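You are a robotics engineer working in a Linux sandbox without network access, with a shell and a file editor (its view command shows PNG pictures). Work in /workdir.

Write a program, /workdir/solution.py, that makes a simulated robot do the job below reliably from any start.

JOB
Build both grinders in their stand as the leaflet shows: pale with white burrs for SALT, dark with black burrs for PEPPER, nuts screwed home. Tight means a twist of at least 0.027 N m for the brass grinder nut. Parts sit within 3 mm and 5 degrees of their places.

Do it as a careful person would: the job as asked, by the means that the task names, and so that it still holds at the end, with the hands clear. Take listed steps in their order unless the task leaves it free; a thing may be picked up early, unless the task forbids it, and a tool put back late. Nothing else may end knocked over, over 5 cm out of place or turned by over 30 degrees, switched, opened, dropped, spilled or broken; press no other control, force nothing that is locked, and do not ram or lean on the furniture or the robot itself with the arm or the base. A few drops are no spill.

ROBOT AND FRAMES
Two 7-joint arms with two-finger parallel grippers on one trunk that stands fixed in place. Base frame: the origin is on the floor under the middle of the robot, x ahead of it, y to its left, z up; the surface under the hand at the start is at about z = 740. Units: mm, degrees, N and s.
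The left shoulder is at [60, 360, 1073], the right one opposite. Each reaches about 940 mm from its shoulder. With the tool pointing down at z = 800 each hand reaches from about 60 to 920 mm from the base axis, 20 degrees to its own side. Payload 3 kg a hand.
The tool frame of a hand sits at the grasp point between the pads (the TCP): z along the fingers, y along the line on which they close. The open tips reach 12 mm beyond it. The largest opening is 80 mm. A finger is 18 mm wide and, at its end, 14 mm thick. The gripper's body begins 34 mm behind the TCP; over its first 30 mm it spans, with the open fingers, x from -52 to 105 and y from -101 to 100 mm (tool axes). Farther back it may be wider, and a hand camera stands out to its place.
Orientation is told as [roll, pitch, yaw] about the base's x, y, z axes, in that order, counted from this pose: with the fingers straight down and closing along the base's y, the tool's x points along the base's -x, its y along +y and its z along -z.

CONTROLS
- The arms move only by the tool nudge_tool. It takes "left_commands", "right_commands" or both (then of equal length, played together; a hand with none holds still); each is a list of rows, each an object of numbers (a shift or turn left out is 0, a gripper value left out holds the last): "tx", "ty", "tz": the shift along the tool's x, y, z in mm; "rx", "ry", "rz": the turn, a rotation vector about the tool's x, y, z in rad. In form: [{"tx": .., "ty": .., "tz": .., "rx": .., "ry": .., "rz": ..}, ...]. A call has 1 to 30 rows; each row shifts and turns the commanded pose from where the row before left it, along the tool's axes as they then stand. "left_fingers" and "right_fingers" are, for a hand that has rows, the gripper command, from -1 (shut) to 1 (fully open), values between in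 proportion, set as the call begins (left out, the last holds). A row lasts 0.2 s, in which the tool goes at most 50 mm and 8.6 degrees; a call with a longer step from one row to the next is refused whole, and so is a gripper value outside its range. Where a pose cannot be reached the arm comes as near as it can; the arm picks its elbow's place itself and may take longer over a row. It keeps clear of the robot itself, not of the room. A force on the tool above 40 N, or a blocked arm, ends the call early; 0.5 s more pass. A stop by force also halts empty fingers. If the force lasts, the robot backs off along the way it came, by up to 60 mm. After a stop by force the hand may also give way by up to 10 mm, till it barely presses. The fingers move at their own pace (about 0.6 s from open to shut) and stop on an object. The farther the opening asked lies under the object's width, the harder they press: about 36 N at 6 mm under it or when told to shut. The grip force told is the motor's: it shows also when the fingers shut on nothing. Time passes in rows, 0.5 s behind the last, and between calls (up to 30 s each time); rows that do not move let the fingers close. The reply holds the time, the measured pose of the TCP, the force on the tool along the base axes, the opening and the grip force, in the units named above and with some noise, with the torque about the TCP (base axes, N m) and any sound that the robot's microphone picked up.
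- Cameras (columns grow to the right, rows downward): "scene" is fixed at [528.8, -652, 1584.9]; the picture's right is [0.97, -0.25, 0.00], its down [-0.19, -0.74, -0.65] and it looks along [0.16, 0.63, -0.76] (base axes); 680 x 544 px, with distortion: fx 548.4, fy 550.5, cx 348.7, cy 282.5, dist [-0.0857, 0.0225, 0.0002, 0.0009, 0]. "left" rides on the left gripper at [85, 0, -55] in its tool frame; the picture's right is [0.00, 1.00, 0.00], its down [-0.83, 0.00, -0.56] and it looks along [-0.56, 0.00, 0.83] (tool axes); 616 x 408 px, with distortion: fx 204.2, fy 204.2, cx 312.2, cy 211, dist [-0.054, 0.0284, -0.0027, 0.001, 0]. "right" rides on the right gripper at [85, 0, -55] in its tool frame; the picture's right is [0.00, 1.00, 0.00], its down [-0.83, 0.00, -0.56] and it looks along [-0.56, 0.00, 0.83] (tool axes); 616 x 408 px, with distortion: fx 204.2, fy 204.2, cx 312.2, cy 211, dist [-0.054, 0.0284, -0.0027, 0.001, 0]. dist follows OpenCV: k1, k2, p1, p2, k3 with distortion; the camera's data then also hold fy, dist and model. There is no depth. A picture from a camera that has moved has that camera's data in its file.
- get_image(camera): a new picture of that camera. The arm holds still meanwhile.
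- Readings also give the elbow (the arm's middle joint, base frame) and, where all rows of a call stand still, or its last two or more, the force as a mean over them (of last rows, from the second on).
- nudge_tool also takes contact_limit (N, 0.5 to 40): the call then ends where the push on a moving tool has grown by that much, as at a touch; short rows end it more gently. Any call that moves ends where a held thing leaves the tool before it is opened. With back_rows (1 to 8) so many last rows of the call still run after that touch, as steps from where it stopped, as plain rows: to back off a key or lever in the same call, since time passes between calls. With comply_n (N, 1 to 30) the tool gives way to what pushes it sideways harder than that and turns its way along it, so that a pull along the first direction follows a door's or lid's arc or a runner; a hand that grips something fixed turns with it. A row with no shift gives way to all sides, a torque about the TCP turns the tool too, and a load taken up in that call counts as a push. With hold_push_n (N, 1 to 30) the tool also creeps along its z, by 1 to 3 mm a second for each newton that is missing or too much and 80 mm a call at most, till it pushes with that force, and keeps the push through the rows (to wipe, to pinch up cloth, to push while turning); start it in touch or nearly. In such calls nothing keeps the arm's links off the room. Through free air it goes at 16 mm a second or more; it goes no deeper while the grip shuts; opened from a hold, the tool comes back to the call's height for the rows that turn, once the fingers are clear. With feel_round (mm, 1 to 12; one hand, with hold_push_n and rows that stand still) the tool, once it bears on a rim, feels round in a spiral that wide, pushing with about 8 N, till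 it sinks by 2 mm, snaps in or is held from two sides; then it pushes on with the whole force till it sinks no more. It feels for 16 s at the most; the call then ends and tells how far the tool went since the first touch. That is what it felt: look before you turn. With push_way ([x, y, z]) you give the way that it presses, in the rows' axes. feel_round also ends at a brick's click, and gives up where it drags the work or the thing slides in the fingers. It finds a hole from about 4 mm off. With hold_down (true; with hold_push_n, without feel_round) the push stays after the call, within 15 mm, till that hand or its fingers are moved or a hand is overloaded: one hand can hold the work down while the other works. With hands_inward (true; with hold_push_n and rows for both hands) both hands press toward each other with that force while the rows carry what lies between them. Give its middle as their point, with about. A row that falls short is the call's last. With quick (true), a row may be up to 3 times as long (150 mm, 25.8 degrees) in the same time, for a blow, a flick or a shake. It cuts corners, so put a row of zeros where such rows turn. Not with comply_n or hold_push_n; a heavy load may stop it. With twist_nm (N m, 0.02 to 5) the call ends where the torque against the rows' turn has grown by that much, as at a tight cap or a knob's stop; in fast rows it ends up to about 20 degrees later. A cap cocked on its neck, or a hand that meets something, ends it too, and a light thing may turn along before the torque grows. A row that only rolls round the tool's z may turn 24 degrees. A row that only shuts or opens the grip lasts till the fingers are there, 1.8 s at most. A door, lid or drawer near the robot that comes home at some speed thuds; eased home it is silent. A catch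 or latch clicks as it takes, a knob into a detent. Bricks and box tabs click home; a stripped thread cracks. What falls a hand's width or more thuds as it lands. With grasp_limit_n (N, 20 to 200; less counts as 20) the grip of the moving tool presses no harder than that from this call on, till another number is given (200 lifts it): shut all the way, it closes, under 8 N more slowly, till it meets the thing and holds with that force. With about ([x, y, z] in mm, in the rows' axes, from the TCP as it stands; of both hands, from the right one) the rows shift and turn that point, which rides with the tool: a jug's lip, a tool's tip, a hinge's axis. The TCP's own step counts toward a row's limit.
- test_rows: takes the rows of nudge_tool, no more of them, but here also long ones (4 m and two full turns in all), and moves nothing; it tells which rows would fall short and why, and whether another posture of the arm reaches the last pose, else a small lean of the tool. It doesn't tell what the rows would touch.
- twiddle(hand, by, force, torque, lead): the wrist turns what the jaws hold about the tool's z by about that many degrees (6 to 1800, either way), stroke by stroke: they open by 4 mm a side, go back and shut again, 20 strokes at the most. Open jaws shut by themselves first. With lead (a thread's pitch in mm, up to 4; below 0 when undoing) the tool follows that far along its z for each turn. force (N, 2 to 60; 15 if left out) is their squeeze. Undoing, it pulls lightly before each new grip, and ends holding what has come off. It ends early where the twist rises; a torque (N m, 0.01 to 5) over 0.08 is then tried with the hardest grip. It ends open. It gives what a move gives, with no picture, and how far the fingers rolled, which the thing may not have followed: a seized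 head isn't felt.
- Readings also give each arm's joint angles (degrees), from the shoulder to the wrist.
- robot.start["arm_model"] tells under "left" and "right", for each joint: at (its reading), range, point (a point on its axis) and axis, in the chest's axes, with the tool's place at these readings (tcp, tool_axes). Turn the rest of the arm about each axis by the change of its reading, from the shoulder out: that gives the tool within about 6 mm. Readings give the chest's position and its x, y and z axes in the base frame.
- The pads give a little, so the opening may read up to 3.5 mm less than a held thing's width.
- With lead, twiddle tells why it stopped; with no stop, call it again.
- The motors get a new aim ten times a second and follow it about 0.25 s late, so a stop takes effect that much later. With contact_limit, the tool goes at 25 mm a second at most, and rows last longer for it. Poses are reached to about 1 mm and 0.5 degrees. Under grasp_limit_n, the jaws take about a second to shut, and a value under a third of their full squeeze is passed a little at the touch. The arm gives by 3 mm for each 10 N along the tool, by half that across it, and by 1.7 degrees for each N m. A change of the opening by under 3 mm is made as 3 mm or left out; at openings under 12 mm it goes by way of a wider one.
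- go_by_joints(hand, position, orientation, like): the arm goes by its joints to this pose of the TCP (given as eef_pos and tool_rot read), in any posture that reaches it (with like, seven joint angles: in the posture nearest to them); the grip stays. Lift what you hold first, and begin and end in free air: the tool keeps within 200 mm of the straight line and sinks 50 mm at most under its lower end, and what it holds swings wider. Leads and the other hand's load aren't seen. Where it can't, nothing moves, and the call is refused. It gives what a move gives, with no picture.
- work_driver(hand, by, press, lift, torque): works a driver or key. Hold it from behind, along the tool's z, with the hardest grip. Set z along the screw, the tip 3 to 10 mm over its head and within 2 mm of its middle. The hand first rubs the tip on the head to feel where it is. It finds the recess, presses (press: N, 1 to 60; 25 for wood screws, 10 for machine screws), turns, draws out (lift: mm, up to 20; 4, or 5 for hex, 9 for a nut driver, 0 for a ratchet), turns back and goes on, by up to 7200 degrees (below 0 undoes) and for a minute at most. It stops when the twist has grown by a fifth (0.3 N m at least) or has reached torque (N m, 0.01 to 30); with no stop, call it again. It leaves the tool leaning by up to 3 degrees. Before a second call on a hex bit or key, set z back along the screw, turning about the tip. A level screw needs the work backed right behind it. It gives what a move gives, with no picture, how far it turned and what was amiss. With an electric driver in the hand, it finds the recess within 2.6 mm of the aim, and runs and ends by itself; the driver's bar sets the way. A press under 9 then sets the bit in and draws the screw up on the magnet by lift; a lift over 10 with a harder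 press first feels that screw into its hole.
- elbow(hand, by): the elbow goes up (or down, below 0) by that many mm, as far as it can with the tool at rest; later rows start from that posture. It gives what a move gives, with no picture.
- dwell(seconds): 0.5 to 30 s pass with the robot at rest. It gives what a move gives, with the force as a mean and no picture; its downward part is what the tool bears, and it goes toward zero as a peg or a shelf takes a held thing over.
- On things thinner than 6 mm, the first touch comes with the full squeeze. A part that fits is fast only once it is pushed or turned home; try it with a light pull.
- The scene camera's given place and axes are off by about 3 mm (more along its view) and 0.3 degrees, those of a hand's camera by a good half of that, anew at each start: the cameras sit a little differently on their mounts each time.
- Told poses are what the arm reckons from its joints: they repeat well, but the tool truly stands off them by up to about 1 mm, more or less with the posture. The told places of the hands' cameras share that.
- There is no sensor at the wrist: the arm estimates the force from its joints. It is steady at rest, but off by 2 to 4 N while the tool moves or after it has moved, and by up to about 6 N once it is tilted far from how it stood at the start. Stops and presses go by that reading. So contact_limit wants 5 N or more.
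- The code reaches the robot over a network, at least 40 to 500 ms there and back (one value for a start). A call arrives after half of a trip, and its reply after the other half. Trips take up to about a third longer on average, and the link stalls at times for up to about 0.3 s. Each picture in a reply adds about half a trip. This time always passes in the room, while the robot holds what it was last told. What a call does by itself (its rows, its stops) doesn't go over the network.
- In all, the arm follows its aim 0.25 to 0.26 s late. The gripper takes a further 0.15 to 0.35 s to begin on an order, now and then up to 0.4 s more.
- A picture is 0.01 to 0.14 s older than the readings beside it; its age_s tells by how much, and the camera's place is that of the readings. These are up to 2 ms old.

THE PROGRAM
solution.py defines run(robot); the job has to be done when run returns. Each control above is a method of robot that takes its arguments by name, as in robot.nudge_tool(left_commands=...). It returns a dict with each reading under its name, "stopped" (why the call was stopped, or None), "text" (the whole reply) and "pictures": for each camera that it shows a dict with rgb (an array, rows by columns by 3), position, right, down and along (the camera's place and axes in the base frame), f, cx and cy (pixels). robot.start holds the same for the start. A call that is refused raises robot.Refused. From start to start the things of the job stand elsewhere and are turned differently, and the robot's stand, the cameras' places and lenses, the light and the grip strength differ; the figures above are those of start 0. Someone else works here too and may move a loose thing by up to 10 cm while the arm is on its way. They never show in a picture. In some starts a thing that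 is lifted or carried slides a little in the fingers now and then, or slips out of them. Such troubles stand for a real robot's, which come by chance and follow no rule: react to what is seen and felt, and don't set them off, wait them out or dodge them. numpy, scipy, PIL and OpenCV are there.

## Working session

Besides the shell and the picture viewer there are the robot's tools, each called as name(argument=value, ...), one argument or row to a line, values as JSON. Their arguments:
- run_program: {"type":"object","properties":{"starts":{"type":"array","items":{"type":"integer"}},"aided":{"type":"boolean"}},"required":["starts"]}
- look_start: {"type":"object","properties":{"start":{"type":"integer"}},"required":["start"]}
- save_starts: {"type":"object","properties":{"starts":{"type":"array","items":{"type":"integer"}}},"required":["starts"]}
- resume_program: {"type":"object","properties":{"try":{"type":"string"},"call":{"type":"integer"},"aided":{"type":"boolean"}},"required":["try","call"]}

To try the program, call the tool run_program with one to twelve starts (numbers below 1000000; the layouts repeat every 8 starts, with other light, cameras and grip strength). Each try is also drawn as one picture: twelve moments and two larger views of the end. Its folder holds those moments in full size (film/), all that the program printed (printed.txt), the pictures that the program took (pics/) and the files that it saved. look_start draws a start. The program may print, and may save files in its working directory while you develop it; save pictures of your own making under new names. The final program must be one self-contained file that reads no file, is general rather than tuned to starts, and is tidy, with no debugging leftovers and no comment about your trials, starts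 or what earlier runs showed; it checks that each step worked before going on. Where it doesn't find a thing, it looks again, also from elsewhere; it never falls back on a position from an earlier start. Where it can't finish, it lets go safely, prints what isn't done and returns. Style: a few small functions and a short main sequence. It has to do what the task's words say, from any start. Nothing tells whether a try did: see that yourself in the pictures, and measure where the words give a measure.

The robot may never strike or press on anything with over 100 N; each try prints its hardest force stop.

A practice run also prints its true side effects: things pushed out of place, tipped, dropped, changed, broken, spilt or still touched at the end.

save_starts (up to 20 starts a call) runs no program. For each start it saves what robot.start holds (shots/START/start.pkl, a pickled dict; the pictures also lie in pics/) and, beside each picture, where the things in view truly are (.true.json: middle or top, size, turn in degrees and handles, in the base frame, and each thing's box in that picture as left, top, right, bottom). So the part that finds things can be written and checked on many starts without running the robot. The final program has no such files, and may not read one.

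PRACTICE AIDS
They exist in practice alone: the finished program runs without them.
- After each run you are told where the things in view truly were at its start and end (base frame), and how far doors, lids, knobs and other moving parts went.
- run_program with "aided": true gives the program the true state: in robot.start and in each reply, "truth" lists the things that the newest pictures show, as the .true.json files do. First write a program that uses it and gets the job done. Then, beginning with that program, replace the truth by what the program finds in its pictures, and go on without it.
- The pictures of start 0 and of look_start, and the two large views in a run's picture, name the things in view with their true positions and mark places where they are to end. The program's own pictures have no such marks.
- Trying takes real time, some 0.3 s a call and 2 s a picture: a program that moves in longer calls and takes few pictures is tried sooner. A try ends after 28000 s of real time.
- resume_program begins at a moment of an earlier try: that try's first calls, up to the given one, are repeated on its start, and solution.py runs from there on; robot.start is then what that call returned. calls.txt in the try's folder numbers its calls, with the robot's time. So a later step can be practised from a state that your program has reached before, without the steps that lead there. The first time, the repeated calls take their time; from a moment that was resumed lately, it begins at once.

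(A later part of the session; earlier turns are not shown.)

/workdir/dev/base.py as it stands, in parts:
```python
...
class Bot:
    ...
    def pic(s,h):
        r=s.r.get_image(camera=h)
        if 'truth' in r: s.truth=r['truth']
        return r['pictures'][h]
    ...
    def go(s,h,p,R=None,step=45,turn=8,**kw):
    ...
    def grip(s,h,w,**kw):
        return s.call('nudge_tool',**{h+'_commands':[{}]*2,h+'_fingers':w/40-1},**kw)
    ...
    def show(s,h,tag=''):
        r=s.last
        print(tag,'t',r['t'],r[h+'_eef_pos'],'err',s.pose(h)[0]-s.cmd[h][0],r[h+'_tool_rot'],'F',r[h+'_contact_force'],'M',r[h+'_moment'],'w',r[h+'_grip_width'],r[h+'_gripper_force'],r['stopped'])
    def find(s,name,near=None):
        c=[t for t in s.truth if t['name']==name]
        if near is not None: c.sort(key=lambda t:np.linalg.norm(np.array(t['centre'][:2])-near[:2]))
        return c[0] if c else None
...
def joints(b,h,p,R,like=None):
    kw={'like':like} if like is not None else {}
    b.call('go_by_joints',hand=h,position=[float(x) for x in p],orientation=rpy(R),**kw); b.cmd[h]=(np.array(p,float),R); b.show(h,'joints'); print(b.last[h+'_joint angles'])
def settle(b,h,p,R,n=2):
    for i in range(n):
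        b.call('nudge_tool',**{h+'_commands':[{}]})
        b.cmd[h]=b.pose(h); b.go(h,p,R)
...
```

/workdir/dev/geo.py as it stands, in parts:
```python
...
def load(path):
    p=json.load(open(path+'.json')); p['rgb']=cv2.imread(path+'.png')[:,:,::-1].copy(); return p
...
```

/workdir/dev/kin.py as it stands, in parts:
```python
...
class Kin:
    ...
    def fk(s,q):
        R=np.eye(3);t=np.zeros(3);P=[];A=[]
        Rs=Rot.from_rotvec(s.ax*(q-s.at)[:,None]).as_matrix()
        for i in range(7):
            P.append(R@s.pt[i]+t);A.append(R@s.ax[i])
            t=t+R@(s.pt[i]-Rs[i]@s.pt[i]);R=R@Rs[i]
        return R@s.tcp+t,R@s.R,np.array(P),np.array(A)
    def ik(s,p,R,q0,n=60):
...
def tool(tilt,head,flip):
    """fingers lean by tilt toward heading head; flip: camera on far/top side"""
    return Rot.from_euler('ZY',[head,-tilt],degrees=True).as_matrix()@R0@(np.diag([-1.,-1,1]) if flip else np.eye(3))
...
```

resume_program(
  try="011_start0",
  call=208,
  aided=true,
)

```text
start 0: the program ran to its end; ended at 524 s after 36 calls; force stops 0; side effects: grinder pepper nut is still touched; picture: runs/012_start0/film.png
truly, at the start (base frame, mm): grinder stand middle [774.0, -31.0, 751.0], turned -74.0 degrees; grinder foot middle [640.0, 118.0, 751.0], turned -84.0 degrees; white burr shaft middle [861.0, -310.0, 818.0], turned -86.0 degrees; white burr ring middle [654.0, 252.0, 749.0], turned -58.0 degrees; grinder spring middle [829.0, 127.0, 751.0], turned -107.0 degrees; pale grinder body middle [895.0, 302.0, 785.0], turned -94.0 degrees; pale grinder crown middle [784.0, 278.0, 759.0], turned -73.0 degrees; grinder foot middle [646.0, -42.0, 751.0], turned -58.0 degrees; black burr shaft middle [856.0, -240.0, 818.0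], turned -86.0 degrees; black burr ring middle [632.0, -233.0, 749.0], turned -67.0 degrees; grinder spring middle [809.0, -176.0, 751.0], turned -97.0 degrees; dark grinder body middle [813.0, 193.0, 785.0], turned -80.0 degrees; dark grinder crown middle [707.0, -288.0, 759.0], turned -72.0 degrees; brass grinder nut middle [886.0, 370.0, 748.0], turned -130.0 degrees; brass grinder nut middle [752.0, -381.0, 748.0], turned -68.0 degrees; shaft block middle [858.0, -275.0, 749.0], turned -86.0 degrees
truly, at the end (base frame, mm): grinder stand middle [774.0, -31.0, 751.0], turned -74.0 degrees; grinder foot middle [761.0, 15.0, 769.0], turned -87.0 degrees; white burr shaft middle [758.0, 26.0, 833.0], turned -75.0 degrees; white burr ring middle [654.0, 252.0, 749.0], turned -58.0 degrees; grinder spring middle [829.0, 127.0, 751.0], turned -107.0 degrees; pale grinder body middle [895.0, 302.0, 785.0], turned -94.0 degrees; pale grinder crown middle [784.0, 278.0, 759.0], turned -73.0 degrees; grinder foot middle [787.0, -78.0, 765.0], turned -70.0 degrees; dark grinder body middle [787.0, -77.0, 815.0], turned -123.0 degrees; dark grinder crown middle [787.0, -78.0, 872.0], turned 118.0 degrees; brass grinder nut middle [886.0, 370.0, 748.0], turned -130.0 degrees; brass grinder nut middle [787.0, -78.0, 901.0], turned 159.0 degrees; shaft block middle [858.0, -276.0, 749.0], turned -86.0 degrees; grinder leaflet middle [1048.0, -71.0, 873.0], turned -90.0 degrees; drying rack arm middle [761.0, 528.0, 760.0], turned -90.0 degrees; drying rack arm middle [761.0, 573.0, 760.0], turned -90.0 degrees
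.2] M [-0.25, -0.11, 0.02] w 18.9 36.1 None
push [787.0, -77.0, 901.0] -112.0 0 crown [787.0, -77.0, 872.0] -152.0 0 rel 40.0 body -121.0
 t 505.0 [787.0, -77.2, 911.9] err [ 1.6  1.  -0.1] [-0.2, -0.7, 24.1] F [-1.9, 1.2, 15.4] M [-0.29, 0.1, 0.14] w 18.9 36.5 None
push [787.0, -77.0, 901.0] -120.0 0 crown [787.0, -77.0, 872.0] -161.0 0 rel 41.0 body -121.0
 t 506.9 [787.1, -77.1, 911.9] err [ 1.7  1.1 -0.1] [-0.2, -0.9, 15.3] F [-2.1, 0.9, 14.9] M [-0.26, -0.11, 0.06] w 18.9 35.7 None
push [787.0, -77.0, 901.0] -129.0 0 crown [787.0, -77.0, 872.0] -170.0 0 rel 41.0 body -121.0
 t 508.8 [786.9, -77.1, 911.8] err [ 1.5  1.1 -0.2] [0.0, -0.8, 6.3] F [-1.4, 1.0, 14.9] M [-0.38, 0.08, 0.03] w 18.9 36.0 None
push [787.0, -77.0, 901.0] -138.0 0 crown [787.0, -77.0, 872.0] -179.0 0 rel 41.0 body -122.0
 t 510.7 [787.1, -77.1, 911.8] err [ 1.7  1.1 -0.2] [0.1, -0.6, -2.8] F [-1.0, 1.8, 15.5] M [-0.48, 0.11, 0.02] w 18.9 35.6 None
push [788.0, -77.0, 901.0] -147.0 0 crown [787.0, -77.0, 872.0] 172.0 0 rel 41.0 body -122.0
 t 512.6 [787.1, -77.0, 911.8] err [ 1.7  1.2 -0.2] [0.1, -0.9, -11.6] F [-2.5, 1.4, 15.1] M [-0.35, -0.14, 0.12] w 18.9 36.6 None
push [788.0, -78.0, 901.0] -156.0 0 crown [788.0, -78.0, 872.0] 163.0 0 rel 41.0 body -122.0
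 t 514.6 [787.2, -77.4, 911.7] err [ 1.8  0.8 -0.3] [0.3, -0.8, -20.8] F [-2.8, 2.0, 16.0] M [-0.32, -0.12, -0.16] w 18.9 36.1 None
push [787.0, -77.0, 901.0] -165.0 0 crown [787.0, -77.0, 872.0] 154.0 0 rel 41.0 body -122.0
 t 516.5 [787.1, -77.0, 911.7] err [ 1.7  1.2 -0.3] [0.4, -0.7, -29.7] F [-1.2, 1.0, 15.2] M [-0.35, 0.1, -0.02] w 18.9 36.1 None
push [787.0, -78.0, 901.0] -174.0 0 crown [787.0, -78.0, 872.0] 145.0 0 rel 41.0 body -123.0
 t 518.4 [787.2, -77.2, 911.7] err [ 1.8  1.  -0.3] [0.4, -0.5, -38.7] F [-0.7, 0.9, 14.3] M [-0.23, 0.28, 0.19] w 18.9 35.7 None
push [788.0, -78.0, 901.0] 177.0 0 crown [788.0, -78.0, 872.0] 136.0 0 rel 41.0 body -123.0
 t 520.3 [787.2, -77.7, 911.7] err [ 1.8  0.5 -0.3] [0.9, -0.5, -47.9] F [-2.4, -0.2, 15.5] M [-0.34, -0.02, 0.27] w 18.9 36.3 None
push [787.0, -78.0, 901.0] 168.0 0 crown [787.0, -78.0, 872.0] 127.0 0 rel 41.0 body -123.0
 t 522.2 [786.9, -77.4, 911.6] err [ 1.5  0.8 -0.4] [0.7, -0.4, -56.8] F [-0.7, 1.8, 14.4] M [-0.28, 0.01, 0.18] w 18.9 36.3 None
push [787.0, -78.0, 901.0] 159.0 0 crown [787.0, -78.0, 872.0] 118.0 0 rel 41.0 body -123.0
 t 524.1 [787.1, -77.3, 911.6] err [ 1.7  0.9 -0.4] [0.9, -0.1, -65.8] F [-1.2, 0.3, 14.7] M [-0.08, 0.03, 0.13] w 18.9 35.6 None
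```

```bash
cd /workdir; cut -c1-230 $(ls -d runs/* | tail -1)/printed.txt
```

```text
over [785.0, -78.0, 901.0] -76.0 0 crown [786.0, -78.0, 872.0] -132.0 0 rel 56.0 body -118.0
 t 495.2 [786.0, -78.5, 912.7] err [ 0.6 -0.3  0.7] [0.2, 0.1, 60.0] F [-1.2, 1.8, 0.6] M [-0.46, 0.01, 0.1] w 30.9 0.0 None
grip [786.0, -78.0, 902.0] -76.0 0 crown [786.0, -78.0, 872.0] -132.0 0 rel 56.0 body -118.0
 t 497.4 [785.7, -78.5, 912.8] err [ 0.3 -0.3  0.8] [-0.3, 0.0, 60.0] F [-1.1, 1.3, -1.0] M [-0.4, 0.03, -0.01] w 18.9 36.2 None
push [788.0, -78.0, 901.0] -85.0 1 crown [787.0, -78.0, 872.0] -133.0 0 rel 48.0 body -118.0
 t 499.3 [787.4, -77.7, 912.0] err [2.  0.5 0. ] [-0.4, -0.7, 51.1] F [-2.7, -0.3, 14.6] M [-0.17, -0.1, 0.09] w 18.9 35.6 None
push [787.0, -77.0, 901.0] -94.0 1 crown [787.0, -78.0, 872.0] -134.0 0 rel 40.0 body -118.0
 t 501.2 [787.0, -77.0, 912.0] err [1.6 1.2 0. ] [-0.6, -0.7, 42.2] F [-2.1, 1.4, 14.9] M [-0.3, 0.03, -0.01] w 18.9 36.3 None
push [788.0, -77.0, 901.0] -102.0 0 crown [787.0, -77.0, 872.0] -143.0 0 rel 41.0 body -120.0
 t 503.1 [787.3, -77.2, 912.0] err [1.9 1.  0. ] [-0.3, -0.7, 33.5] F [-3.4, 0.7, 15.2] M [-0.25, -0.11, 0.02] w 18.9 36.1 None
push [787.0, -77.0, 901.0] -112.0 0 crown [787.0, -77.0, 872.0] -152.0 0 rel 40.0 body -121.0
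 t 505.0 [787.0, -77.2, 911.9] err [ 1.6  1.  -0.1] [-0.2, -0.7, 24.1] F [-1.9, 1.2, 15.4] M [-0.29, 0.1, 0.14] w 18.9 36.5 None
push [787.0, -77.0, 901.0] -120.0 0 crown [787.0, -77.0, 872.0] -161.0 0 rel 41.0 body -121.0
 t 506.9 [787.1, -77.1, 911.9] err [ 1.7  1.1 -0.1] [-0.2, -0.9, 15.3] F [-2.1, 0.9, 14.9] M [-0.26, -0.11, 0.06] w 18.9 35.7 None
push [787.0, -77.0, 901.0] -129.0 0 crown [787.0, -77.0, 872.0] -170.0 0 rel 41.0 body -121.0
 t 508.8 [786.9, -77.1, 911.8] err [ 1.5  1.1 -0.2] [0.0, -0.8, 6.3] F [-1.4, 1.0, 14.9] M [-0.38, 0.08, 0.03] w 18.9 36.0 None
push [787.0, -77.0, 901.0] -138.0 0 crown [787.0, -77.0, 872.0] -179.0 0 rel 41.0 body -122.0
 t 510.7 [787.1, -77.1, 911.8] err [ 1.7  1.1 -0.2] [0.1, -0.6, -2.8] F [-1.0, 1.8, 15.5] M [-0.48, 0.11, 0.02] w 18.9 35.6 None
push [788.0, -77.0, 901.0] -147.0 0 crown [787.0, -77.0, 872.0] 172.0 0 rel 41.0 body -122.0
 t 512.6 [787.1, -77.0, 911.8] err [ 1.7  1.2 -0.2] [0.1, -0.9, -11.6] F [-2.5, 1.4, 15.1] M [-0.35, -0.14, 0.12] w 18.9 36.6 None
push [788.0, -78.0, 901.0] -156.0 0 crown [788.0, -78.0, 872.0] 163.0 0 rel 41.0 body -122.0
 t 514.6 [787.2, -77.4, 911.7] err [ 1.8  0.8 -0.3] [0.3, -0.8, -20.8] F [-2.8, 2.0, 16.0] M [-0.32, -0.12, -0.16] w 18.9 36.1 None
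push [787.0, -77.0, 901.0] -165.0 0 crown [787.0, -77.0, 872.0] 154.0 0 rel 41.0 body -122.0
 t 516.5 [787.1, -77.0, 911.7] err [ 1.7  1.2 -0.3] [0.4, -0.7, -29.7] F [-1.2, 1.0, 15.2] M [-0.35, 0.1, -0.02] w 18.9 36.1 None
push [787.0, -78.0, 901.0] -174.0 0 crown [787.0, -78.0, 872.0] 145.0 0 rel 41.0 body -123.0
 t 518.4 [787.2, -77.2, 911.7] err [ 1.8  1.  -0.3] [0.4, -0.5, -38.7] F [-0.7, 0.9, 14.3] M [-0.23, 0.28, 0.19] w 18.9 35.7 None
push [788.0, -78.0, 901.0] 177.0 0 crown [788.0, -78.0, 872.0] 136.0 0 rel 41.0 body -123.0
 t 520.3 [787.2, -77.7, 911.7] err [ 1.8  0.5 -0.3] [0.9, -0.5, -47.9] F [-2.4, -0.2, 15.5] M [-0.34, -0.02, 0.27] w 18.9 36.3 None
push [787.0, -78.0, 901.0] 168.0 0 crown [787.0, -78.0, 872.0] 127.0 0 rel 41.0 body -123.0
 t 522.2 [786.9, -77.4, 911.6] err [ 1.5  0.8 -0.4] [0.7, -0.4, -56.8] F [-0.7, 1.8, 14.4] M [-0.28, 0.01, 0.18] w 18.9 36.3 None
push [787.0, -78.0, 901.0] 159.0 0 crown [787.0, -78.0, 872.0] 118.0 0 rel 41.0 body -123.0
 t 524.1 [787.1, -77.3, 911.6] err [ 1.7  0.9 -0.4] [0.9, -0.1, -65.8] F [-1.2, 0.3, 14.7] M [-0.08, 0.03, 0.13] w 18.9 35.6 None
```

```bash
cd /workdir; cat > dev/k2.py <<'EOF'
import sys; sys.path.insert(0,'/workdir/dev')
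from kin import *
s=pickle.load(open('/workdir/shots/0/start.pkl','rb'))
K={h:Kin(s['arm_model'][h],np.array([0,0,1073.])) for h in ('left','right')}
np.set_printoptions(precision=0,suppress=True,linewidth=200)
rng=np.random.default_rng(0)
def best(h,p,R):
    k=K[h];out=None
    for i in range(14):
        q0=k.at+rng.normal(size=7)*np.array([.5,.4,.7,.4,1.2,.4,1.5]); q0=np.clip(q0,k.lim[:,0]+.1,k.lim[:,1]-.1)
        q,e=k.ik(np.array(p,float),R,q0,80)
        if e<1:
            m=np.degrees(np.minimum(q-k.lim[:,0],k.lim[:,1]-q).min())
            if out is None or m>out[0]: out=(m,np.degrees(q),k.fk(q)[2][3])
    return out
if __name__=='__main__':
  for h,p,heads in (('left',(787,-78,872),(-20,0,16)),('right',(787,-78,872),(16,45,75,100)),('left',(761,15,872),(0,-30,-60,-85)),('right',(761,15,872),(0,16,30))):
    for hd in heads:
        for t in (65,80):
            print(h,p,hd,t,best(h,p,tool(t,hd,0)))
EOF
python dev/k2.py
```

```text
left (787, -78, 872) -20 65 (np.float64(9.82878484515865), array([ 62.,  80., -60.,  75., -25., -23.,  84.]), array([ 272.,  112., 1090.]))
left (787, -78, 872) -20 80 (np.float64(7.468056735293905), array([  34.,   57.,   -3.,   72., -157.,   31., -195.]), array([ 319.,  189., 1173.]))
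left (787, -78, 872) 0 65 (np.float64(21.5803146952975), array([ 68.,  77., -60.,  76., -26.,   1.,  95.]), array([ 243.,   91., 1101.]))
left (787, -78, 872) 0 80 (np.float64(0.0), array([   2.,   74.,   53.,   76., -156.,   63.,  119.]), array([ 376.,  286., 1111.]))
left (787, -78, 872) 16 65 (np.float64(17.296425780600195), array([-109.,  -82.,  118.,   69.,   -8.,   22.,   89.]), array([ 231.,   82., 1080.]))
left (787, -78, 872) 16 80 (np.float64(0.0), array([ 77.,  99., -80.,  69.,   1.,  22.,  98.]), array([ 208.,   76., 1010.]))
right (787, -78, 872) 16 65 (np.float64(1.2377145913722805), array([  69.,   69.,  -56.,   86.,  163.,   18., -108.]), array([ 238.,  -95., 1141.]))
right (787, -78, 872) 16 80 None
right (787, -78, 872) 45 65 (np.float64(41.77481957649064), array([   3.,   49.,   22.,   87.,  122.,   19., -151.]), array([ 346., -316., 1225.]))
right (787, -78, 872) 45 80 (np.float64(20.22659789150115), array([  26.,   47.,  -11.,   95.,  144.,   50., -151.]), array([ 323., -247., 1230.]))
right (787, -78, 872) 75 65 (np.float64(48.59845995490237), array([  13.,   50.,   -0.,   83.,   89.,   53., -127.]), array([ 349., -294., 1211.]))
right (787, -78, 872) 75 80 (np.float64(43.77822370637349), array([  -1.,   55.,   15.,   82.,   92.,   58., -137.]), array([ 365., -342., 1188.]))
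right (787, -78, 872) 100 65 (np.float64(34.45227313007464), array([  11.,   65.,   -5.,   58.,   72.,   80., -121.]), array([ 376., -304., 1135.]))
right (787, -78, 872) 100 80 (np.float64(27.328568245155786), array([   2.,   72.,   10.,   52.,   71.,   84., -122.]), array([ 385., -336., 1095.]))
left (761, 15, 872) 0 65 (np.float64(16.784804799466936), array([-105.,  -76.,  121.,   99.,   10.,  -16.,   60.]), array([ 212.,   73., 1110.]))
left (761, 15, 872) 0 80 (np.float64(0.0), array([ 67.,  81., -44.,  81.,  66., -33.,   2.]), array([ 239.,   87., 1061.]))
left (761, 15, 872) -30 65 (np.float64(2.1717785821232596), array([ -21.,   69.,   56.,   86., -162.,   20.,  109.]), array([ 375.,  406., 1144.]))
left (761, 15, 872) -30 80 None
left (761, 15, 872) -60 65 (np.float64(52.63921211501952), array([  20.,   46.,    3.,   89.,  111.,   35., -135.]), array([ 326.,  256., 1231.]))
left (761, 15, 872) -60 80 (np.float64(45.16476855864585), array([   6.,   50.,   18.,   91.,  119.,   44., -153.]), array([ 349.,  306., 1216.]))
left (761, 15, 872) -85 65 (np.float64(46.39972273028614), array([  14.,   53.,    5.,   79.,   81.,   56., -125.]), array([ 351.,  283., 1200.]))
left (761, 15, 872) -85 80 (np.float64(42.130754617439905), array([  20.,   57.,   -9.,   78.,  102.,   73., -133.]), array([ 354.,  265., 1177.]))
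right (761, 15, 872) 0 65 (np.float64(21.019305460523782), array([-104.,  -78.,  121.,   94.,   17.,  -12.,   56.]), array([ 206.,  -69., 1099.]))
right (761, 15, 872) 0 80 (np.float64(2.8172399112113737), array([ 67.,  86., -45.,  69.,  83., -30., -14.]), array([ 238.,  -89., 1039.]))
right (761, 15, 872) 16 65 (np.float64(2.9176415639962614), array([ 57.,  64., -35.,  94.,  11., -30.,  29.]), array([ 270., -123., 1151.]))
right (761, 15, 872) 16 80 (np.float64(3.3589113269755644), array([  20.,   48.,   12.,   91., -161.,   43., -201.]), array([ 327., -246., 1222.]))
right (761, 15, 872) 30 65 (np.float64(6.272380426970599), array([ -20.,   74.,   60.,   84., -158.,   23.,  100.]), array([ 381., -400., 1119.]))
right (761, 15, 872) 30 80 None
```

```bash
cd /workdir; cat dev/base.py > solution.py; cat >> solution.py <<'EOF'
def run(robot):
    b=Bot(robot); b.pic('scene'); h='right'
    xy=np.array([786.3,-78.])
    def nut(tag):
        b.pic(h); t=b.find('brass grinder nut',xy); s=b.find('dark grinder crown'); d=b.find('dark grinder body'); print(tag,t['centre'],t['yaw'],t['tilt'],'crown',s['centre'],s['yaw'],s['tilt'],'rel',(t['yaw']-s['yaw'])%360,'body',d and d['yaw']); b.show(h)
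    settle(b,h,[785.4,-78.2,912.5],tool(0,25,0)); nut('over')
    R=tool(78,12,0); p=np.array([*xy,871.])-6*R[:,2]
    b.go('left',[600,200,1000])
    joints(b,'left',p-R[:,2]*130+[0,0,20],R,like=[71,90,-70,75,-5,10,95])
    b.grip('left',76); b.pic('scene')
    b.go('left',p-R[:,2]*40,R); settle(b,'left',p-R[:,2]*40,R,1); b.pic('left'); b.pic('scene')
    b.go('left',p,R,step=5,contact_limit=6); b.show('left'); b.grip('left',0,grasp_limit_n=20); b.grip('left',0); b.show('left'); b.pic('left'); b.pic('scene'); nut('held')
EOF
```

```text
(no output)
```

resume_program(
  try="011_start0",
  call=208,
  aided=true,
)

```text
start 0: the program ran to its end; ended at 513 s after 21 calls; force stops 0; side effects: grinder pepper crown is still touched; picture: runs/013_start0/film.png
truly, at the start (base frame, mm): grinder stand middle [774.0, -31.0, 751.0], turned -74.0 degrees; grinder foot middle [640.0, 118.0, 751.0], turned -84.0 degrees; white burr shaft middle [861.0, -310.0, 818.0], turned -86.0 degrees; white burr ring middle [654.0, 252.0, 749.0], turned -58.0 degrees; grinder spring middle [829.0, 127.0, 751.0], turned -107.0 degrees; pale grinder body middle [895.0, 302.0, 785.0], turned -94.0 degrees; pale grinder crown middle [784.0, 278.0, 759.0], turned -73.0 degrees; grinder foot middle [646.0, -42.0, 751.0], turned -58.0 degrees; black burr shaft middle [856.0, -240.0, 818.0], turned -86.0 degrees; black burr ring middle [632.0, -233.0, 749.0], turned -67.0 degrees; grinder spring middle [809.0, -176.0, 751.0], turned -97.0 degrees; dark grinder body middle [813.0, 193.0, 785.0], turned -80.0 degrees; dark grinder crown middle [707.0, -288.0, 759.0], turned -72.0 degrees; brass grinder nut middle [886.0, 370.0, 748.0], turned -130.0 degrees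; brass grinder nut middle [752.0, -381.0, 748.0], turned -68.0 degrees; shaft block middle [858.0, -275.0, 749.0], turned -86.0 degrees
truly, at the end (base frame, mm): grinder stand middle [774.0, -31.0, 751.0], turned -74.0 degrees; grinder foot middle [761.0, 15.0, 769.0], turned -87.0 degrees; white burr shaft middle [758.0, 26.0, 833.0], turned -75.0 degrees; white burr ring middle [654.0, 252.0, 749.0], turned -58.0 degrees; pale grinder body middle [895.0, 302.0, 785.0], turned -94.0 degrees; pale grinder crown middle [784.0, 278.0, 759.0], turned -73.0 degrees; dark grinder body middle [786.0, -78.0, 815.0], turned -118.0 degrees; dark grinder crown middle [786.0, -78.0, 872.0], turned -132.0 degrees; brass grinder nut middle [886.0, 370.0, 748.0], turned -130.0 degrees; brass grinder nut middle [785.0, -78.0, 901.0], turned -76.0 degrees; shaft block middle [858.0, -276.0, 749.0], turned -86.0 degrees; grinder leaflet middle [1048.0, -71.0, 873.0], turned -90.0 degrees
over [785.0, -78.0, 901.0] -76.0 0 crown [786.0, -78.0, 872.0] -132.0 0 rel 56.0 body -118.0
 t 494.2 [786.0, -77.6, 912.5] err [0.6 0.6 0. ] [0.0, 0.1, 24.8] F [-0.5, 1.1, 1.1] M [-0.22, -0.04, 0.22] w 30.9 0.1 None
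joints t 502.6 [656.3, -105.8, 919.4] err [ 0.1 -0.1  0.1] [0.8, -77.8, 11.3] F [2.0, 1.6, -1.2] M [0.09, 0.12, 0.11] w 69.9 0.0 None
[102.0, 88.2, -76.6, 100.1, -3.3, 14.0, 96.8]
 t 509.6 [781.1, -78.9, 872.2] err [ 0.5  0.3 -0. ] [0.8, -77.8, 10.9] F [-0.8, 0.1, -2.4] M [0.17, -0.15, 0.07] w 75.8 0.1 None
 t 512.7 [781.1, -78.9, 872.0] err [ 0.5  0.3 -0.2] [0.7, -77.8, 11.0] F [-0.7, 0.0, -2.2] M [0.17, -0.14, 0.07] w 50.8 21.1 None
held [785.0, -78.0, 901.0] -76.0 0 crown [786.0, -78.0, 872.0] -132.0 0 rel 56.0 body -118.0
 t 512.7 [786.0, -77.5, 912.6] err [0.6 0.7 0.1] [0.0, 0.1, 24.8] F [-0.9, 0.9, -0.3] M [-0.39, -0.09, 0.12] w 30.9 0.0 None
```

```bash
cd /workdir; ls; ls dev runs; cat dev/base.py; tail -5 runs/013_start0/calls.txt; cat dev/geo.py dev/kin.py
```

```text
dev
pics
runs
shots
solution.py
start0
dev:
base.py
geo.py
k2.py
kin.py
mont.py

runs:
002_start3
003_start0
004_start0
005_start0
006_start0
007_start0
008_start0
009_start0
010_start0
011_start0
012_start0
013_start0
import numpy as np, cv2, json, pickle, os, time
from scipy.spatial.transform import Rotation as Rot
np.set_printoptions(precision=1,suppress=True,linewidth=200)
R0=np.diag([-1.,1,-1])
Z=np.array([0,0,1.])
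def rot(rpy): return Rot.from_euler('xyz',rpy,degrees=True).as_matrix()@R0
def tool(tilt,head,flip=1):
    return Rot.from_euler('ZY',[head,-tilt],degrees=True).as_matrix()@R0@(np.diag([-1.,-1,1]) if flip else np.eye(3))
def rpy(R): return [float(x) for x in Rot.from_matrix(R@R0).as_euler('xyz',degrees=True)]
class Bot:
    def __init__(s,robot):
        s.r=robot; s.last=robot.start; s.cmd={h:s.pose(h) for h in ('left','right')}; s.truth=robot.start.get('truth')
    def pose(s,h): return np.array(s.last[h+'_eef_pos'],float), rot(s.last[h+'_tool_rot'])
    def call(s,name,**kw):
        s.last=getattr(s.r,name)(**kw)
        if 'truth' in s.last: s.truth=s.last['truth']
        ex=[l for l in s.last['text'].split('\n') if not l.startswith(('t:','left_','right_','chest','left joints','right joints'))]
        if ex: print('   >>',ex)
        return s.last
    def pic(s,h):
        r=s.r.get_image(camera=h)
        if 'truth' in r: s.truth=r['truth']
        return r['pictures'][h]
    def rows(s,h,p,R,step=45,turn=8):
        p0,Ra=s.cmd[h]
        rv=Rot.from_matrix(Ra.T@R).as_rotvec()
        n=int(max(1,np.ceil(np.linalg.norm(p-p0)/step),np.ceil(np.degrees(np.linalg.norm(rv))/turn)))
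        out=[]
        for i in range(n):
            Ri=Ra@Rot.from_rotvec(rv*i/n).as_matrix()
            d=Ri.T@(p-p0)/n
            out.append(dict(zip(('tx','ty','tz','rx','ry','rz'),map(float,[*d,*(rv/n)]))))
        return out
    def go(s,h,p,R=None,step=45,turn=8,**kw):
        p=np.array(p,float); R=s.cmd[h][1] if R is None else R
        rows=s.rows(h,p,R,step,turn)
        for i in range(0,len(rows),30):
            r=s.call('nudge_tool',**{h+'_commands':rows[i:i+30]},**kw)
            if r['stopped'] or 'reach' in r['text']:
                s.cmd[h]=s.pose(h); return r
        s.cmd[h]=(p,R)
        return r
    def grip(s,h,w,**kw):
        return s.call('nudge_tool',**{h+'_commands':[{}]*2,h+'_fingers':w/40-1},**kw)
    def flip(s,h):
        sg=1 if h=='left' else -1
        s.call('nudge_tool',**{h+'_commands':[{'rz':sg*np.pi/9}]*9})
        s.cmd[h]=(s.cmd[h][0],s.cmd[h][1]@np.diag([-1.,-1,1]))
    def show(s,h,tag=''):
        r=s.last
        print(tag,'t',r['t'],r[h+'_eef_pos'],'err',s.pose(h)[0]-s.cmd[h][0],r[h+'_tool_rot'],'F',r[h+'_contact_force'],'M',r[h+'_moment'],'w',r[h+'_grip_width'],r[h+'_gripper_force'],r['stopped'])
    def find(s,name,near=None):
        c=[t for t in s.truth if t['name']==name]
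        if near is not None: c.sort(key=lambda t:np.linalg.norm(np.array(t['centre'][:2])-near[:2]))
        return c[0] if c else None
SH={'left':np.array([60,360.]),'right':np.array([60,-360.])}
def radial(h,p): d=np.array(p[:2])-SH[h]; return float(np.degrees(np.arctan2(d[1],d[0])))
def other(h): return 'left' if h=='right' else 'right'
def park(b,h): b.go(h,b.cmd[h][0]*[1,1,0]+[0,0,max(960,b.cmd[h][0][2])]); b.go(h,[620,400*(1 if h=='left' else -1),1000],tool(20,0))
def pick(b,h,t,dz,tilt,w,head=None,zup=960,**kw):
    c=np.array(t['centre']); p=np.array([c[0],c[1],t['foot_top_z'][0]+dz])
    hd=radial(h,c) if head is None else head
    b.go(h,[c[0],c[1],zup],tool(tilt,hd),**{h+'_fingers':w/40-1})
    b.go(h,p+[0,0,30]); b.go(h,p,step=8); b.show(h,'at '+t['name']); b.grip(h,0,**kw); b.grip(h,0); b.show(h,'gripped'); b.pic(h); b.show(h)
    b.go(h,p+[0,0,20],step=5); b.go(h,[c[0],c[1],zup],step=30); b.pic(h); print('held',b.find(t['name'],c))
def pocket(b,i):
    t=b.stand; a=np.radians(t['yaw']); return np.array(t['centre'][:2])+(48 if i else -48)*np.array([np.cos(a),np.sin(a)])
def state(b):
    b.pic('scene')
    for t in b.truth:
        if np.linalg.norm(np.array(t['centre'][:2])-b.stand['centre'][:2])<90: print('    ',t['name'],t['centre'],t['yaw'],t['tilt'],t['foot_top_z'])
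def put(b,h,name,xy,z0,z1,tilt,w,head=None,zup=960,lim=8):
    hd=radial(h,xy) if head is None else head
    b.go(h,[*xy,max(zup,z0)],tool(tilt,hd),step=30); b.go(h,[*xy,z0],step=25); b.pic(h); print('over',xy,b.find(name,xy))
    b.go(h,[*xy,z1],step=3,contact_limit=lim); b.show(h,'down'); b.pic(h); print('   ',b.find(name,xy))
    b.grip(h,w); b.go(h,[*xy,max(zup,z0)],step=25); b.pic(h); state(b)
def joints(b,h,p,R,like=None):
    kw={'like':like} if like is not None else {}
    b.call('go_by_joints',hand=h,position=[float(x) for x in p],orientation=rpy(R),**kw); b.cmd[h]=(np.array(p,float),R); b.show(h,'joints'); print(b.last[h+'_joint angles'])
def settle(b,h,p,R,n=2):
    for i in range(n):
        b.call('nudge_tool',**{h+'_commands':[{}]})
        b.cmd[h]=b.pose(h); b.go(h,p,R)
def spin(b,h,c,deg,dz=0,n=None,**kw):
    p,R=b.cmd[h]; n=n or int(np.ceil(abs(deg)/8))
    ax=R.T@Z; rv=ax*np.radians(deg)/n; d=ax*dz/n
    rows=[dict(zip(('tx','ty','tz','rx','ry','rz'),map(float,[*d,*rv])))]*n
    ab=R.T@(np.array([c[0],c[1],p[2]])-p)
    r=b.call('nudge_tool',**{h+'_commands':rows},about=[float(x) for x in ab],**kw); b.cmd[h]=b.pose(h); return r
225 511.8 s nudge_tool
226 512.7 s nudge_tool
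227 512.8 s get_image
228 512.9 s get_image
229 513.0 s get_image
import numpy as np, cv2, json, pickle
from scipy.spatial.transform import Rotation as Rot
def K(p): return np.array([[p['f'],0,p['cx']],[0,p.get('fy',p['f']),p['cy']],[0,0,1.]])
def axes(p): return np.array([p['right'],p['down'],p['along']],float)
def project(p,X):
    X=np.asarray(X,float); sh=X.shape[:-1]
    c=(X.reshape(-1,3)-np.array(p['position']))@axes(p).T
    x,y=c[:,0]/c[:,2],c[:,1]/c[:,2]
    k1,k2,p1,p2,k3=p['dist']; r2=x*x+y*y; g=1+k1*r2+k2*r2*r2+k3*r2**3
    u=x*g+2*p1*x*y+p2*(r2+2*x*x); v=y*g+p1*(r2+2*y*y)+2*p2*x*y
    return np.stack([u*p['f']+p['cx'],v*p['fy']+p['cy']],-1).reshape(sh+(2,))
def ray(p,uv):
    uv=np.asarray(uv,float).reshape(-1,1,2)
    n=cv2.undistortPointsIter(uv,K(p),np.array(p['dist'],float),None,None,(3,50,1e-9)).reshape(-1,2)
    d=np.c_[n,np.ones(len(n))]@axes(p)
    return d/np.linalg.norm(d,axis=1)[:,None]
def onplane(p,uv,z):
    d=ray(p,uv); o=np.array(p['position'])
    return o+d*((z-o[2])/d[:,2])[:,None]
def tri(obs):
    A=np.zeros((3,3));b=np.zeros(3)
    for p,uv in obs:
        d=ray(p,uv)[0];M=np.eye(3)-np.outer(d,d);A+=M;b+=M@np.array(p['position'])
    return np.linalg.solve(A,b)
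def load(path):
    p=json.load(open(path+'.json')); p['rgb']=cv2.imread(path+'.png')[:,:,::-1].copy(); return p
def ortho(p,c,z,half,res=4):
    n=int(2*half*res); g=(np.arange(n)+.5)/res-half
    X=np.stack([c[0]-g[:,None]+0*g[None,:],c[1]-g[None,:]+0*g[:,None],np.full((n,n),float(z))],-1)
    uv=project(p,X).astype(np.float32)
    return cv2.remap(p['rgb'],uv[...,0],uv[...,1],cv2.INTER_CUBIC)
def vortho(p,c,z0,z1,half,res=6):
    d=np.array(c[:2])-np.array(p['position'][:2]); d/=np.linalg.norm(d); r=np.array([d[1],-d[0]])
    g=(np.arange(int(2*half*res))+.5)/res-half; zs=z1-(np.arange(int((z1-z0)*res))+.5)/res
    X=np.stack([c[0]+r[0]*g[None,:]+0*zs[:,None],c[1]+r[1]*g[None,:]+0*zs[:,None],zs[:,None]+0*g[None,:]],-1)
    uv=project(p,X).astype(np.float32)
    return cv2.remap(p['rgb'],uv[...,0],uv[...,1],cv2.INTER_CUBIC)
def gam(im,g=0.6): return np.ascontiguousarray((255*(im/255.)**g).astype(np.uint8)[:,:,::-1])
import numpy as np, pickle
from scipy.spatial.transform import Rotation as Rot
R0=np.diag([-1.,1,-1])
class Kin:
    def __init__(s,m,chest):
        s.at=np.radians(m['at']); s.lim=np.radians(m['range']); s.pt=np.array(m['point'])+chest
        s.ax=np.array(m['axis']); s.ax/=np.linalg.norm(s.ax,axis=1)[:,None]; s.tcp=np.array(m['tcp'])+chest
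        s.R=np.array(m['tool_axes']).T
    def fk(s,q):
        R=np.eye(3);t=np.zeros(3);P=[];A=[]
        Rs=Rot.from_rotvec(s.ax*(q-s.at)[:,None]).as_matrix()
        for i in range(7):
            P.append(R@s.pt[i]+t);A.append(R@s.ax[i])
            t=t+R@(s.pt[i]-Rs[i]@s.pt[i]);R=R@Rs[i]
        return R@s.tcp+t,R@s.R,np.array(P),np.array(A)
    def ik(s,p,R,q0,n=60):
        q=q0.copy()
        for _ in range(n):
            pp,RR,P,A=s.fk(q)
            e=np.r_[(p-pp)/300,Rot.from_matrix(R@RR.T).as_rotvec()]
            if np.linalg.norm(e)<3e-4: break
            J=np.r_[np.cross(A,pp-P).T/300,A.T]
            d=J.T@np.linalg.solve(J@J.T+1e-3*np.eye(6),e)
            d*=min(1,0.3/np.abs(d).max())
            q=np.clip(q+d,s.lim[:,0],s.lim[:,1])
        return q,np.linalg.norm(e)*300
def tool(tilt,head,flip):
    """fingers lean by tilt toward heading head; flip: camera on far/top side"""
    return Rot.from_euler('ZY',[head,-tilt],degrees=True).as_matrix()@R0@(np.diag([-1.,-1,1]) if flip else np.eye(3))
if __name__=='__main__':
    s=pickle.load(open('/workdir/shots/0/start.pkl','rb'))
    K={h:Kin(s['arm_model'][h],np.array([0,0,1073.])) for h in ('left','right')}
    np.set_printoptions(precision=0,suppress=True,linewidth=200)
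    for h,p in [('left',(815,1,900)),('left',(815,1,790)),('left',(795,-95,900)),('left',(795,-95,830)),('left',(945,264,810)),('left',(945,264,940)),('left',(620,236,757)),('right',(903,-173,880)),('right',(815,50,900)),('right',(600,-200,757)),('right',(740,-390,757))]:
      for tilt in (0,15,30,45,57,75):
        for head in (0,np.degrees(np.arctan2(p[1]-(360 if h=='left' else -360),p[0]-60))):
          k=K[h];q0=k.at.copy();q0[6]=-np.pi*.9
          q,e=k.ik(np.array(p,float),tool(tilt,head,1),q0,200)
          print(h,p,tilt,round(head),np.degrees(q),round(e,1),end='   |  ')
        print()
```

```bash
cd /workdir; sed -n '/^def run/,$p' solution.py; tail -30 runs/013_start0/printed.txt; cat dev/k2.py; cat dev/mont.py
```

```text
def run(robot):
    b=Bot(robot); b.pic('scene'); h='right'
    xy=np.array([786.3,-78.])
    def nut(tag):
        b.pic(h); t=b.find('brass grinder nut',xy); s=b.find('dark grinder crown'); d=b.find('dark grinder body'); print(tag,t['centre'],t['yaw'],t['tilt'],'crown',s['centre'],s['yaw'],s['tilt'],'rel',(t['yaw']-s['yaw'])%360,'body',d and d['yaw']); b.show(h)
    settle(b,h,[785.4,-78.2,912.5],tool(0,25,0)); nut('over')
    R=tool(78,12,0); p=np.array([*xy,871.])-6*R[:,2]
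    b.go('left',[600,200,1000])
    joints(b,'left',p-R[:,2]*130+[0,0,20],R,like=[71,90,-70,75,-5,10,95])
    b.grip('left',76); b.pic('scene')
    b.go('left',p-R[:,2]*40,R); settle(b,'left',p-R[:,2]*40,R,1); b.pic('left'); b.pic('scene')
    b.go('left',p,R,step=5,contact_limit=6); b.show('left'); b.grip('left',0,grasp_limit_n=20); b.grip('left',0); b.show('left'); b.pic('left'); b.pic('scene'); nut('held')
over [785.0, -78.0, 901.0] -76.0 0 crown [786.0, -78.0, 872.0] -132.0 0 rel 56.0 body -118.0
 t 494.2 [786.0, -77.6, 912.5] err [0.6 0.6 0. ] [0.0, 0.1, 24.8] F [-0.5, 1.1, 1.1] M [-0.22, -0.04, 0.22] w 30.9 0.1 None
joints t 502.6 [656.3, -105.8, 919.4] err [ 0.1 -0.1  0.1] [0.8, -77.8, 11.3] F [2.0, 1.6, -1.2] M [0.09, 0.12, 0.11] w 69.9 0.0 None
[102.0, 88.2, -76.6, 100.1, -3.3, 14.0, 96.8]
 t 509.6 [781.1, -78.9, 872.2] err [ 0.5  0.3 -0. ] [0.8, -77.8, 10.9] F [-0.8, 0.1, -2.4] M [0.17, -0.15, 0.07] w 75.8 0.1 None
 t 512.7 [781.1, -78.9, 872.0] err [ 0.5  0.3 -0.2] [0.7, -77.8, 11.0] F [-0.7, 0.0, -2.2] M [0.17, -0.14, 0.07] w 50.8 21.1 None
held [785.0, -78.0, 901.0] -76.0 0 crown [786.0, -78.0, 872.0] -132.0 0 rel 56.0 body -118.0
 t 512.7 [786.0, -77.5, 912.6] err [0.6 0.7 0.1] [0.0, 0.1, 24.8] F [-0.9, 0.9, -0.3] M [-0.39, -0.09, 0.12] w 30.9 0.0 None
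import sys; sys.path.insert(0,'/workdir/dev')
from kin import *
s=pickle.load(open('/workdir/shots/0/start.pkl','rb'))
K={h:Kin(s['arm_model'][h],np.array([0,0,1073.])) for h in ('left','right')}
np.set_printoptions(precision=0,suppress=True,linewidth=200)
rng=np.random.default_rng(0)
def best(h,p,R):
    k=K[h];out=None
    for i in range(14):
        q0=k.at+rng.normal(size=7)*np.array([.5,.4,.7,.4,1.2,.4,1.5]); q0=np.clip(q0,k.lim[:,0]+.1,k.lim[:,1]-.1)
        q,e=k.ik(np.array(p,float),R,q0,80)
        if e<1:
            m=np.degrees(np.minimum(q-k.lim[:,0],k.lim[:,1]-q).min())
            if out is None or m>out[0]: out=(m,np.degrees(q),k.fk(q)[2][3])
    return out
if __name__=='__main__':
  for h,p,heads in (('left',(787,-78,872),(-20,0,16)),('right',(787,-78,872),(16,45,75,100)),('left',(761,15,872),(0,-30,-60,-85)),('right',(761,15,872),(0,16,30))):
    for hd in heads:
        for t in (65,80):
            print(h,p,hd,t,best(h,p,tool(t,hd,0)))
import cv2,numpy as np,sys
def mont(ims,cols,out='/workdir/pics/m.png',labels=None):
    h=max(i.shape[0] for i in ims);w=max(i.shape[1] for i in ims)
    rows=(len(ims)+cols-1)//cols
    M=np.zeros((rows*h,cols*w,3),np.uint8)
    for k,i in enumerate(ims):
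        if i.ndim==2: i=cv2.cvtColor(i,cv2.COLOR_GRAY2BGR)
        i=np.ascontiguousarray(i)
        if labels: cv2.putText(i,str(labels[k]),(3,14),0,0.45,(0,255,255),1)
        M[k//cols*h:k//cols*h+i.shape[0],k%cols*w:k%cols*w+i.shape[1]]=i
    cv2.imwrite(out,M)
if __name__=='__main__':
    import os
    cols=int(sys.argv[1]); out=sys.argv[2]
    mont([cv2.imread(f) for f in sys.argv[3:]],cols,out,[os.path.basename(f) for f in sys.argv[3:]])
```

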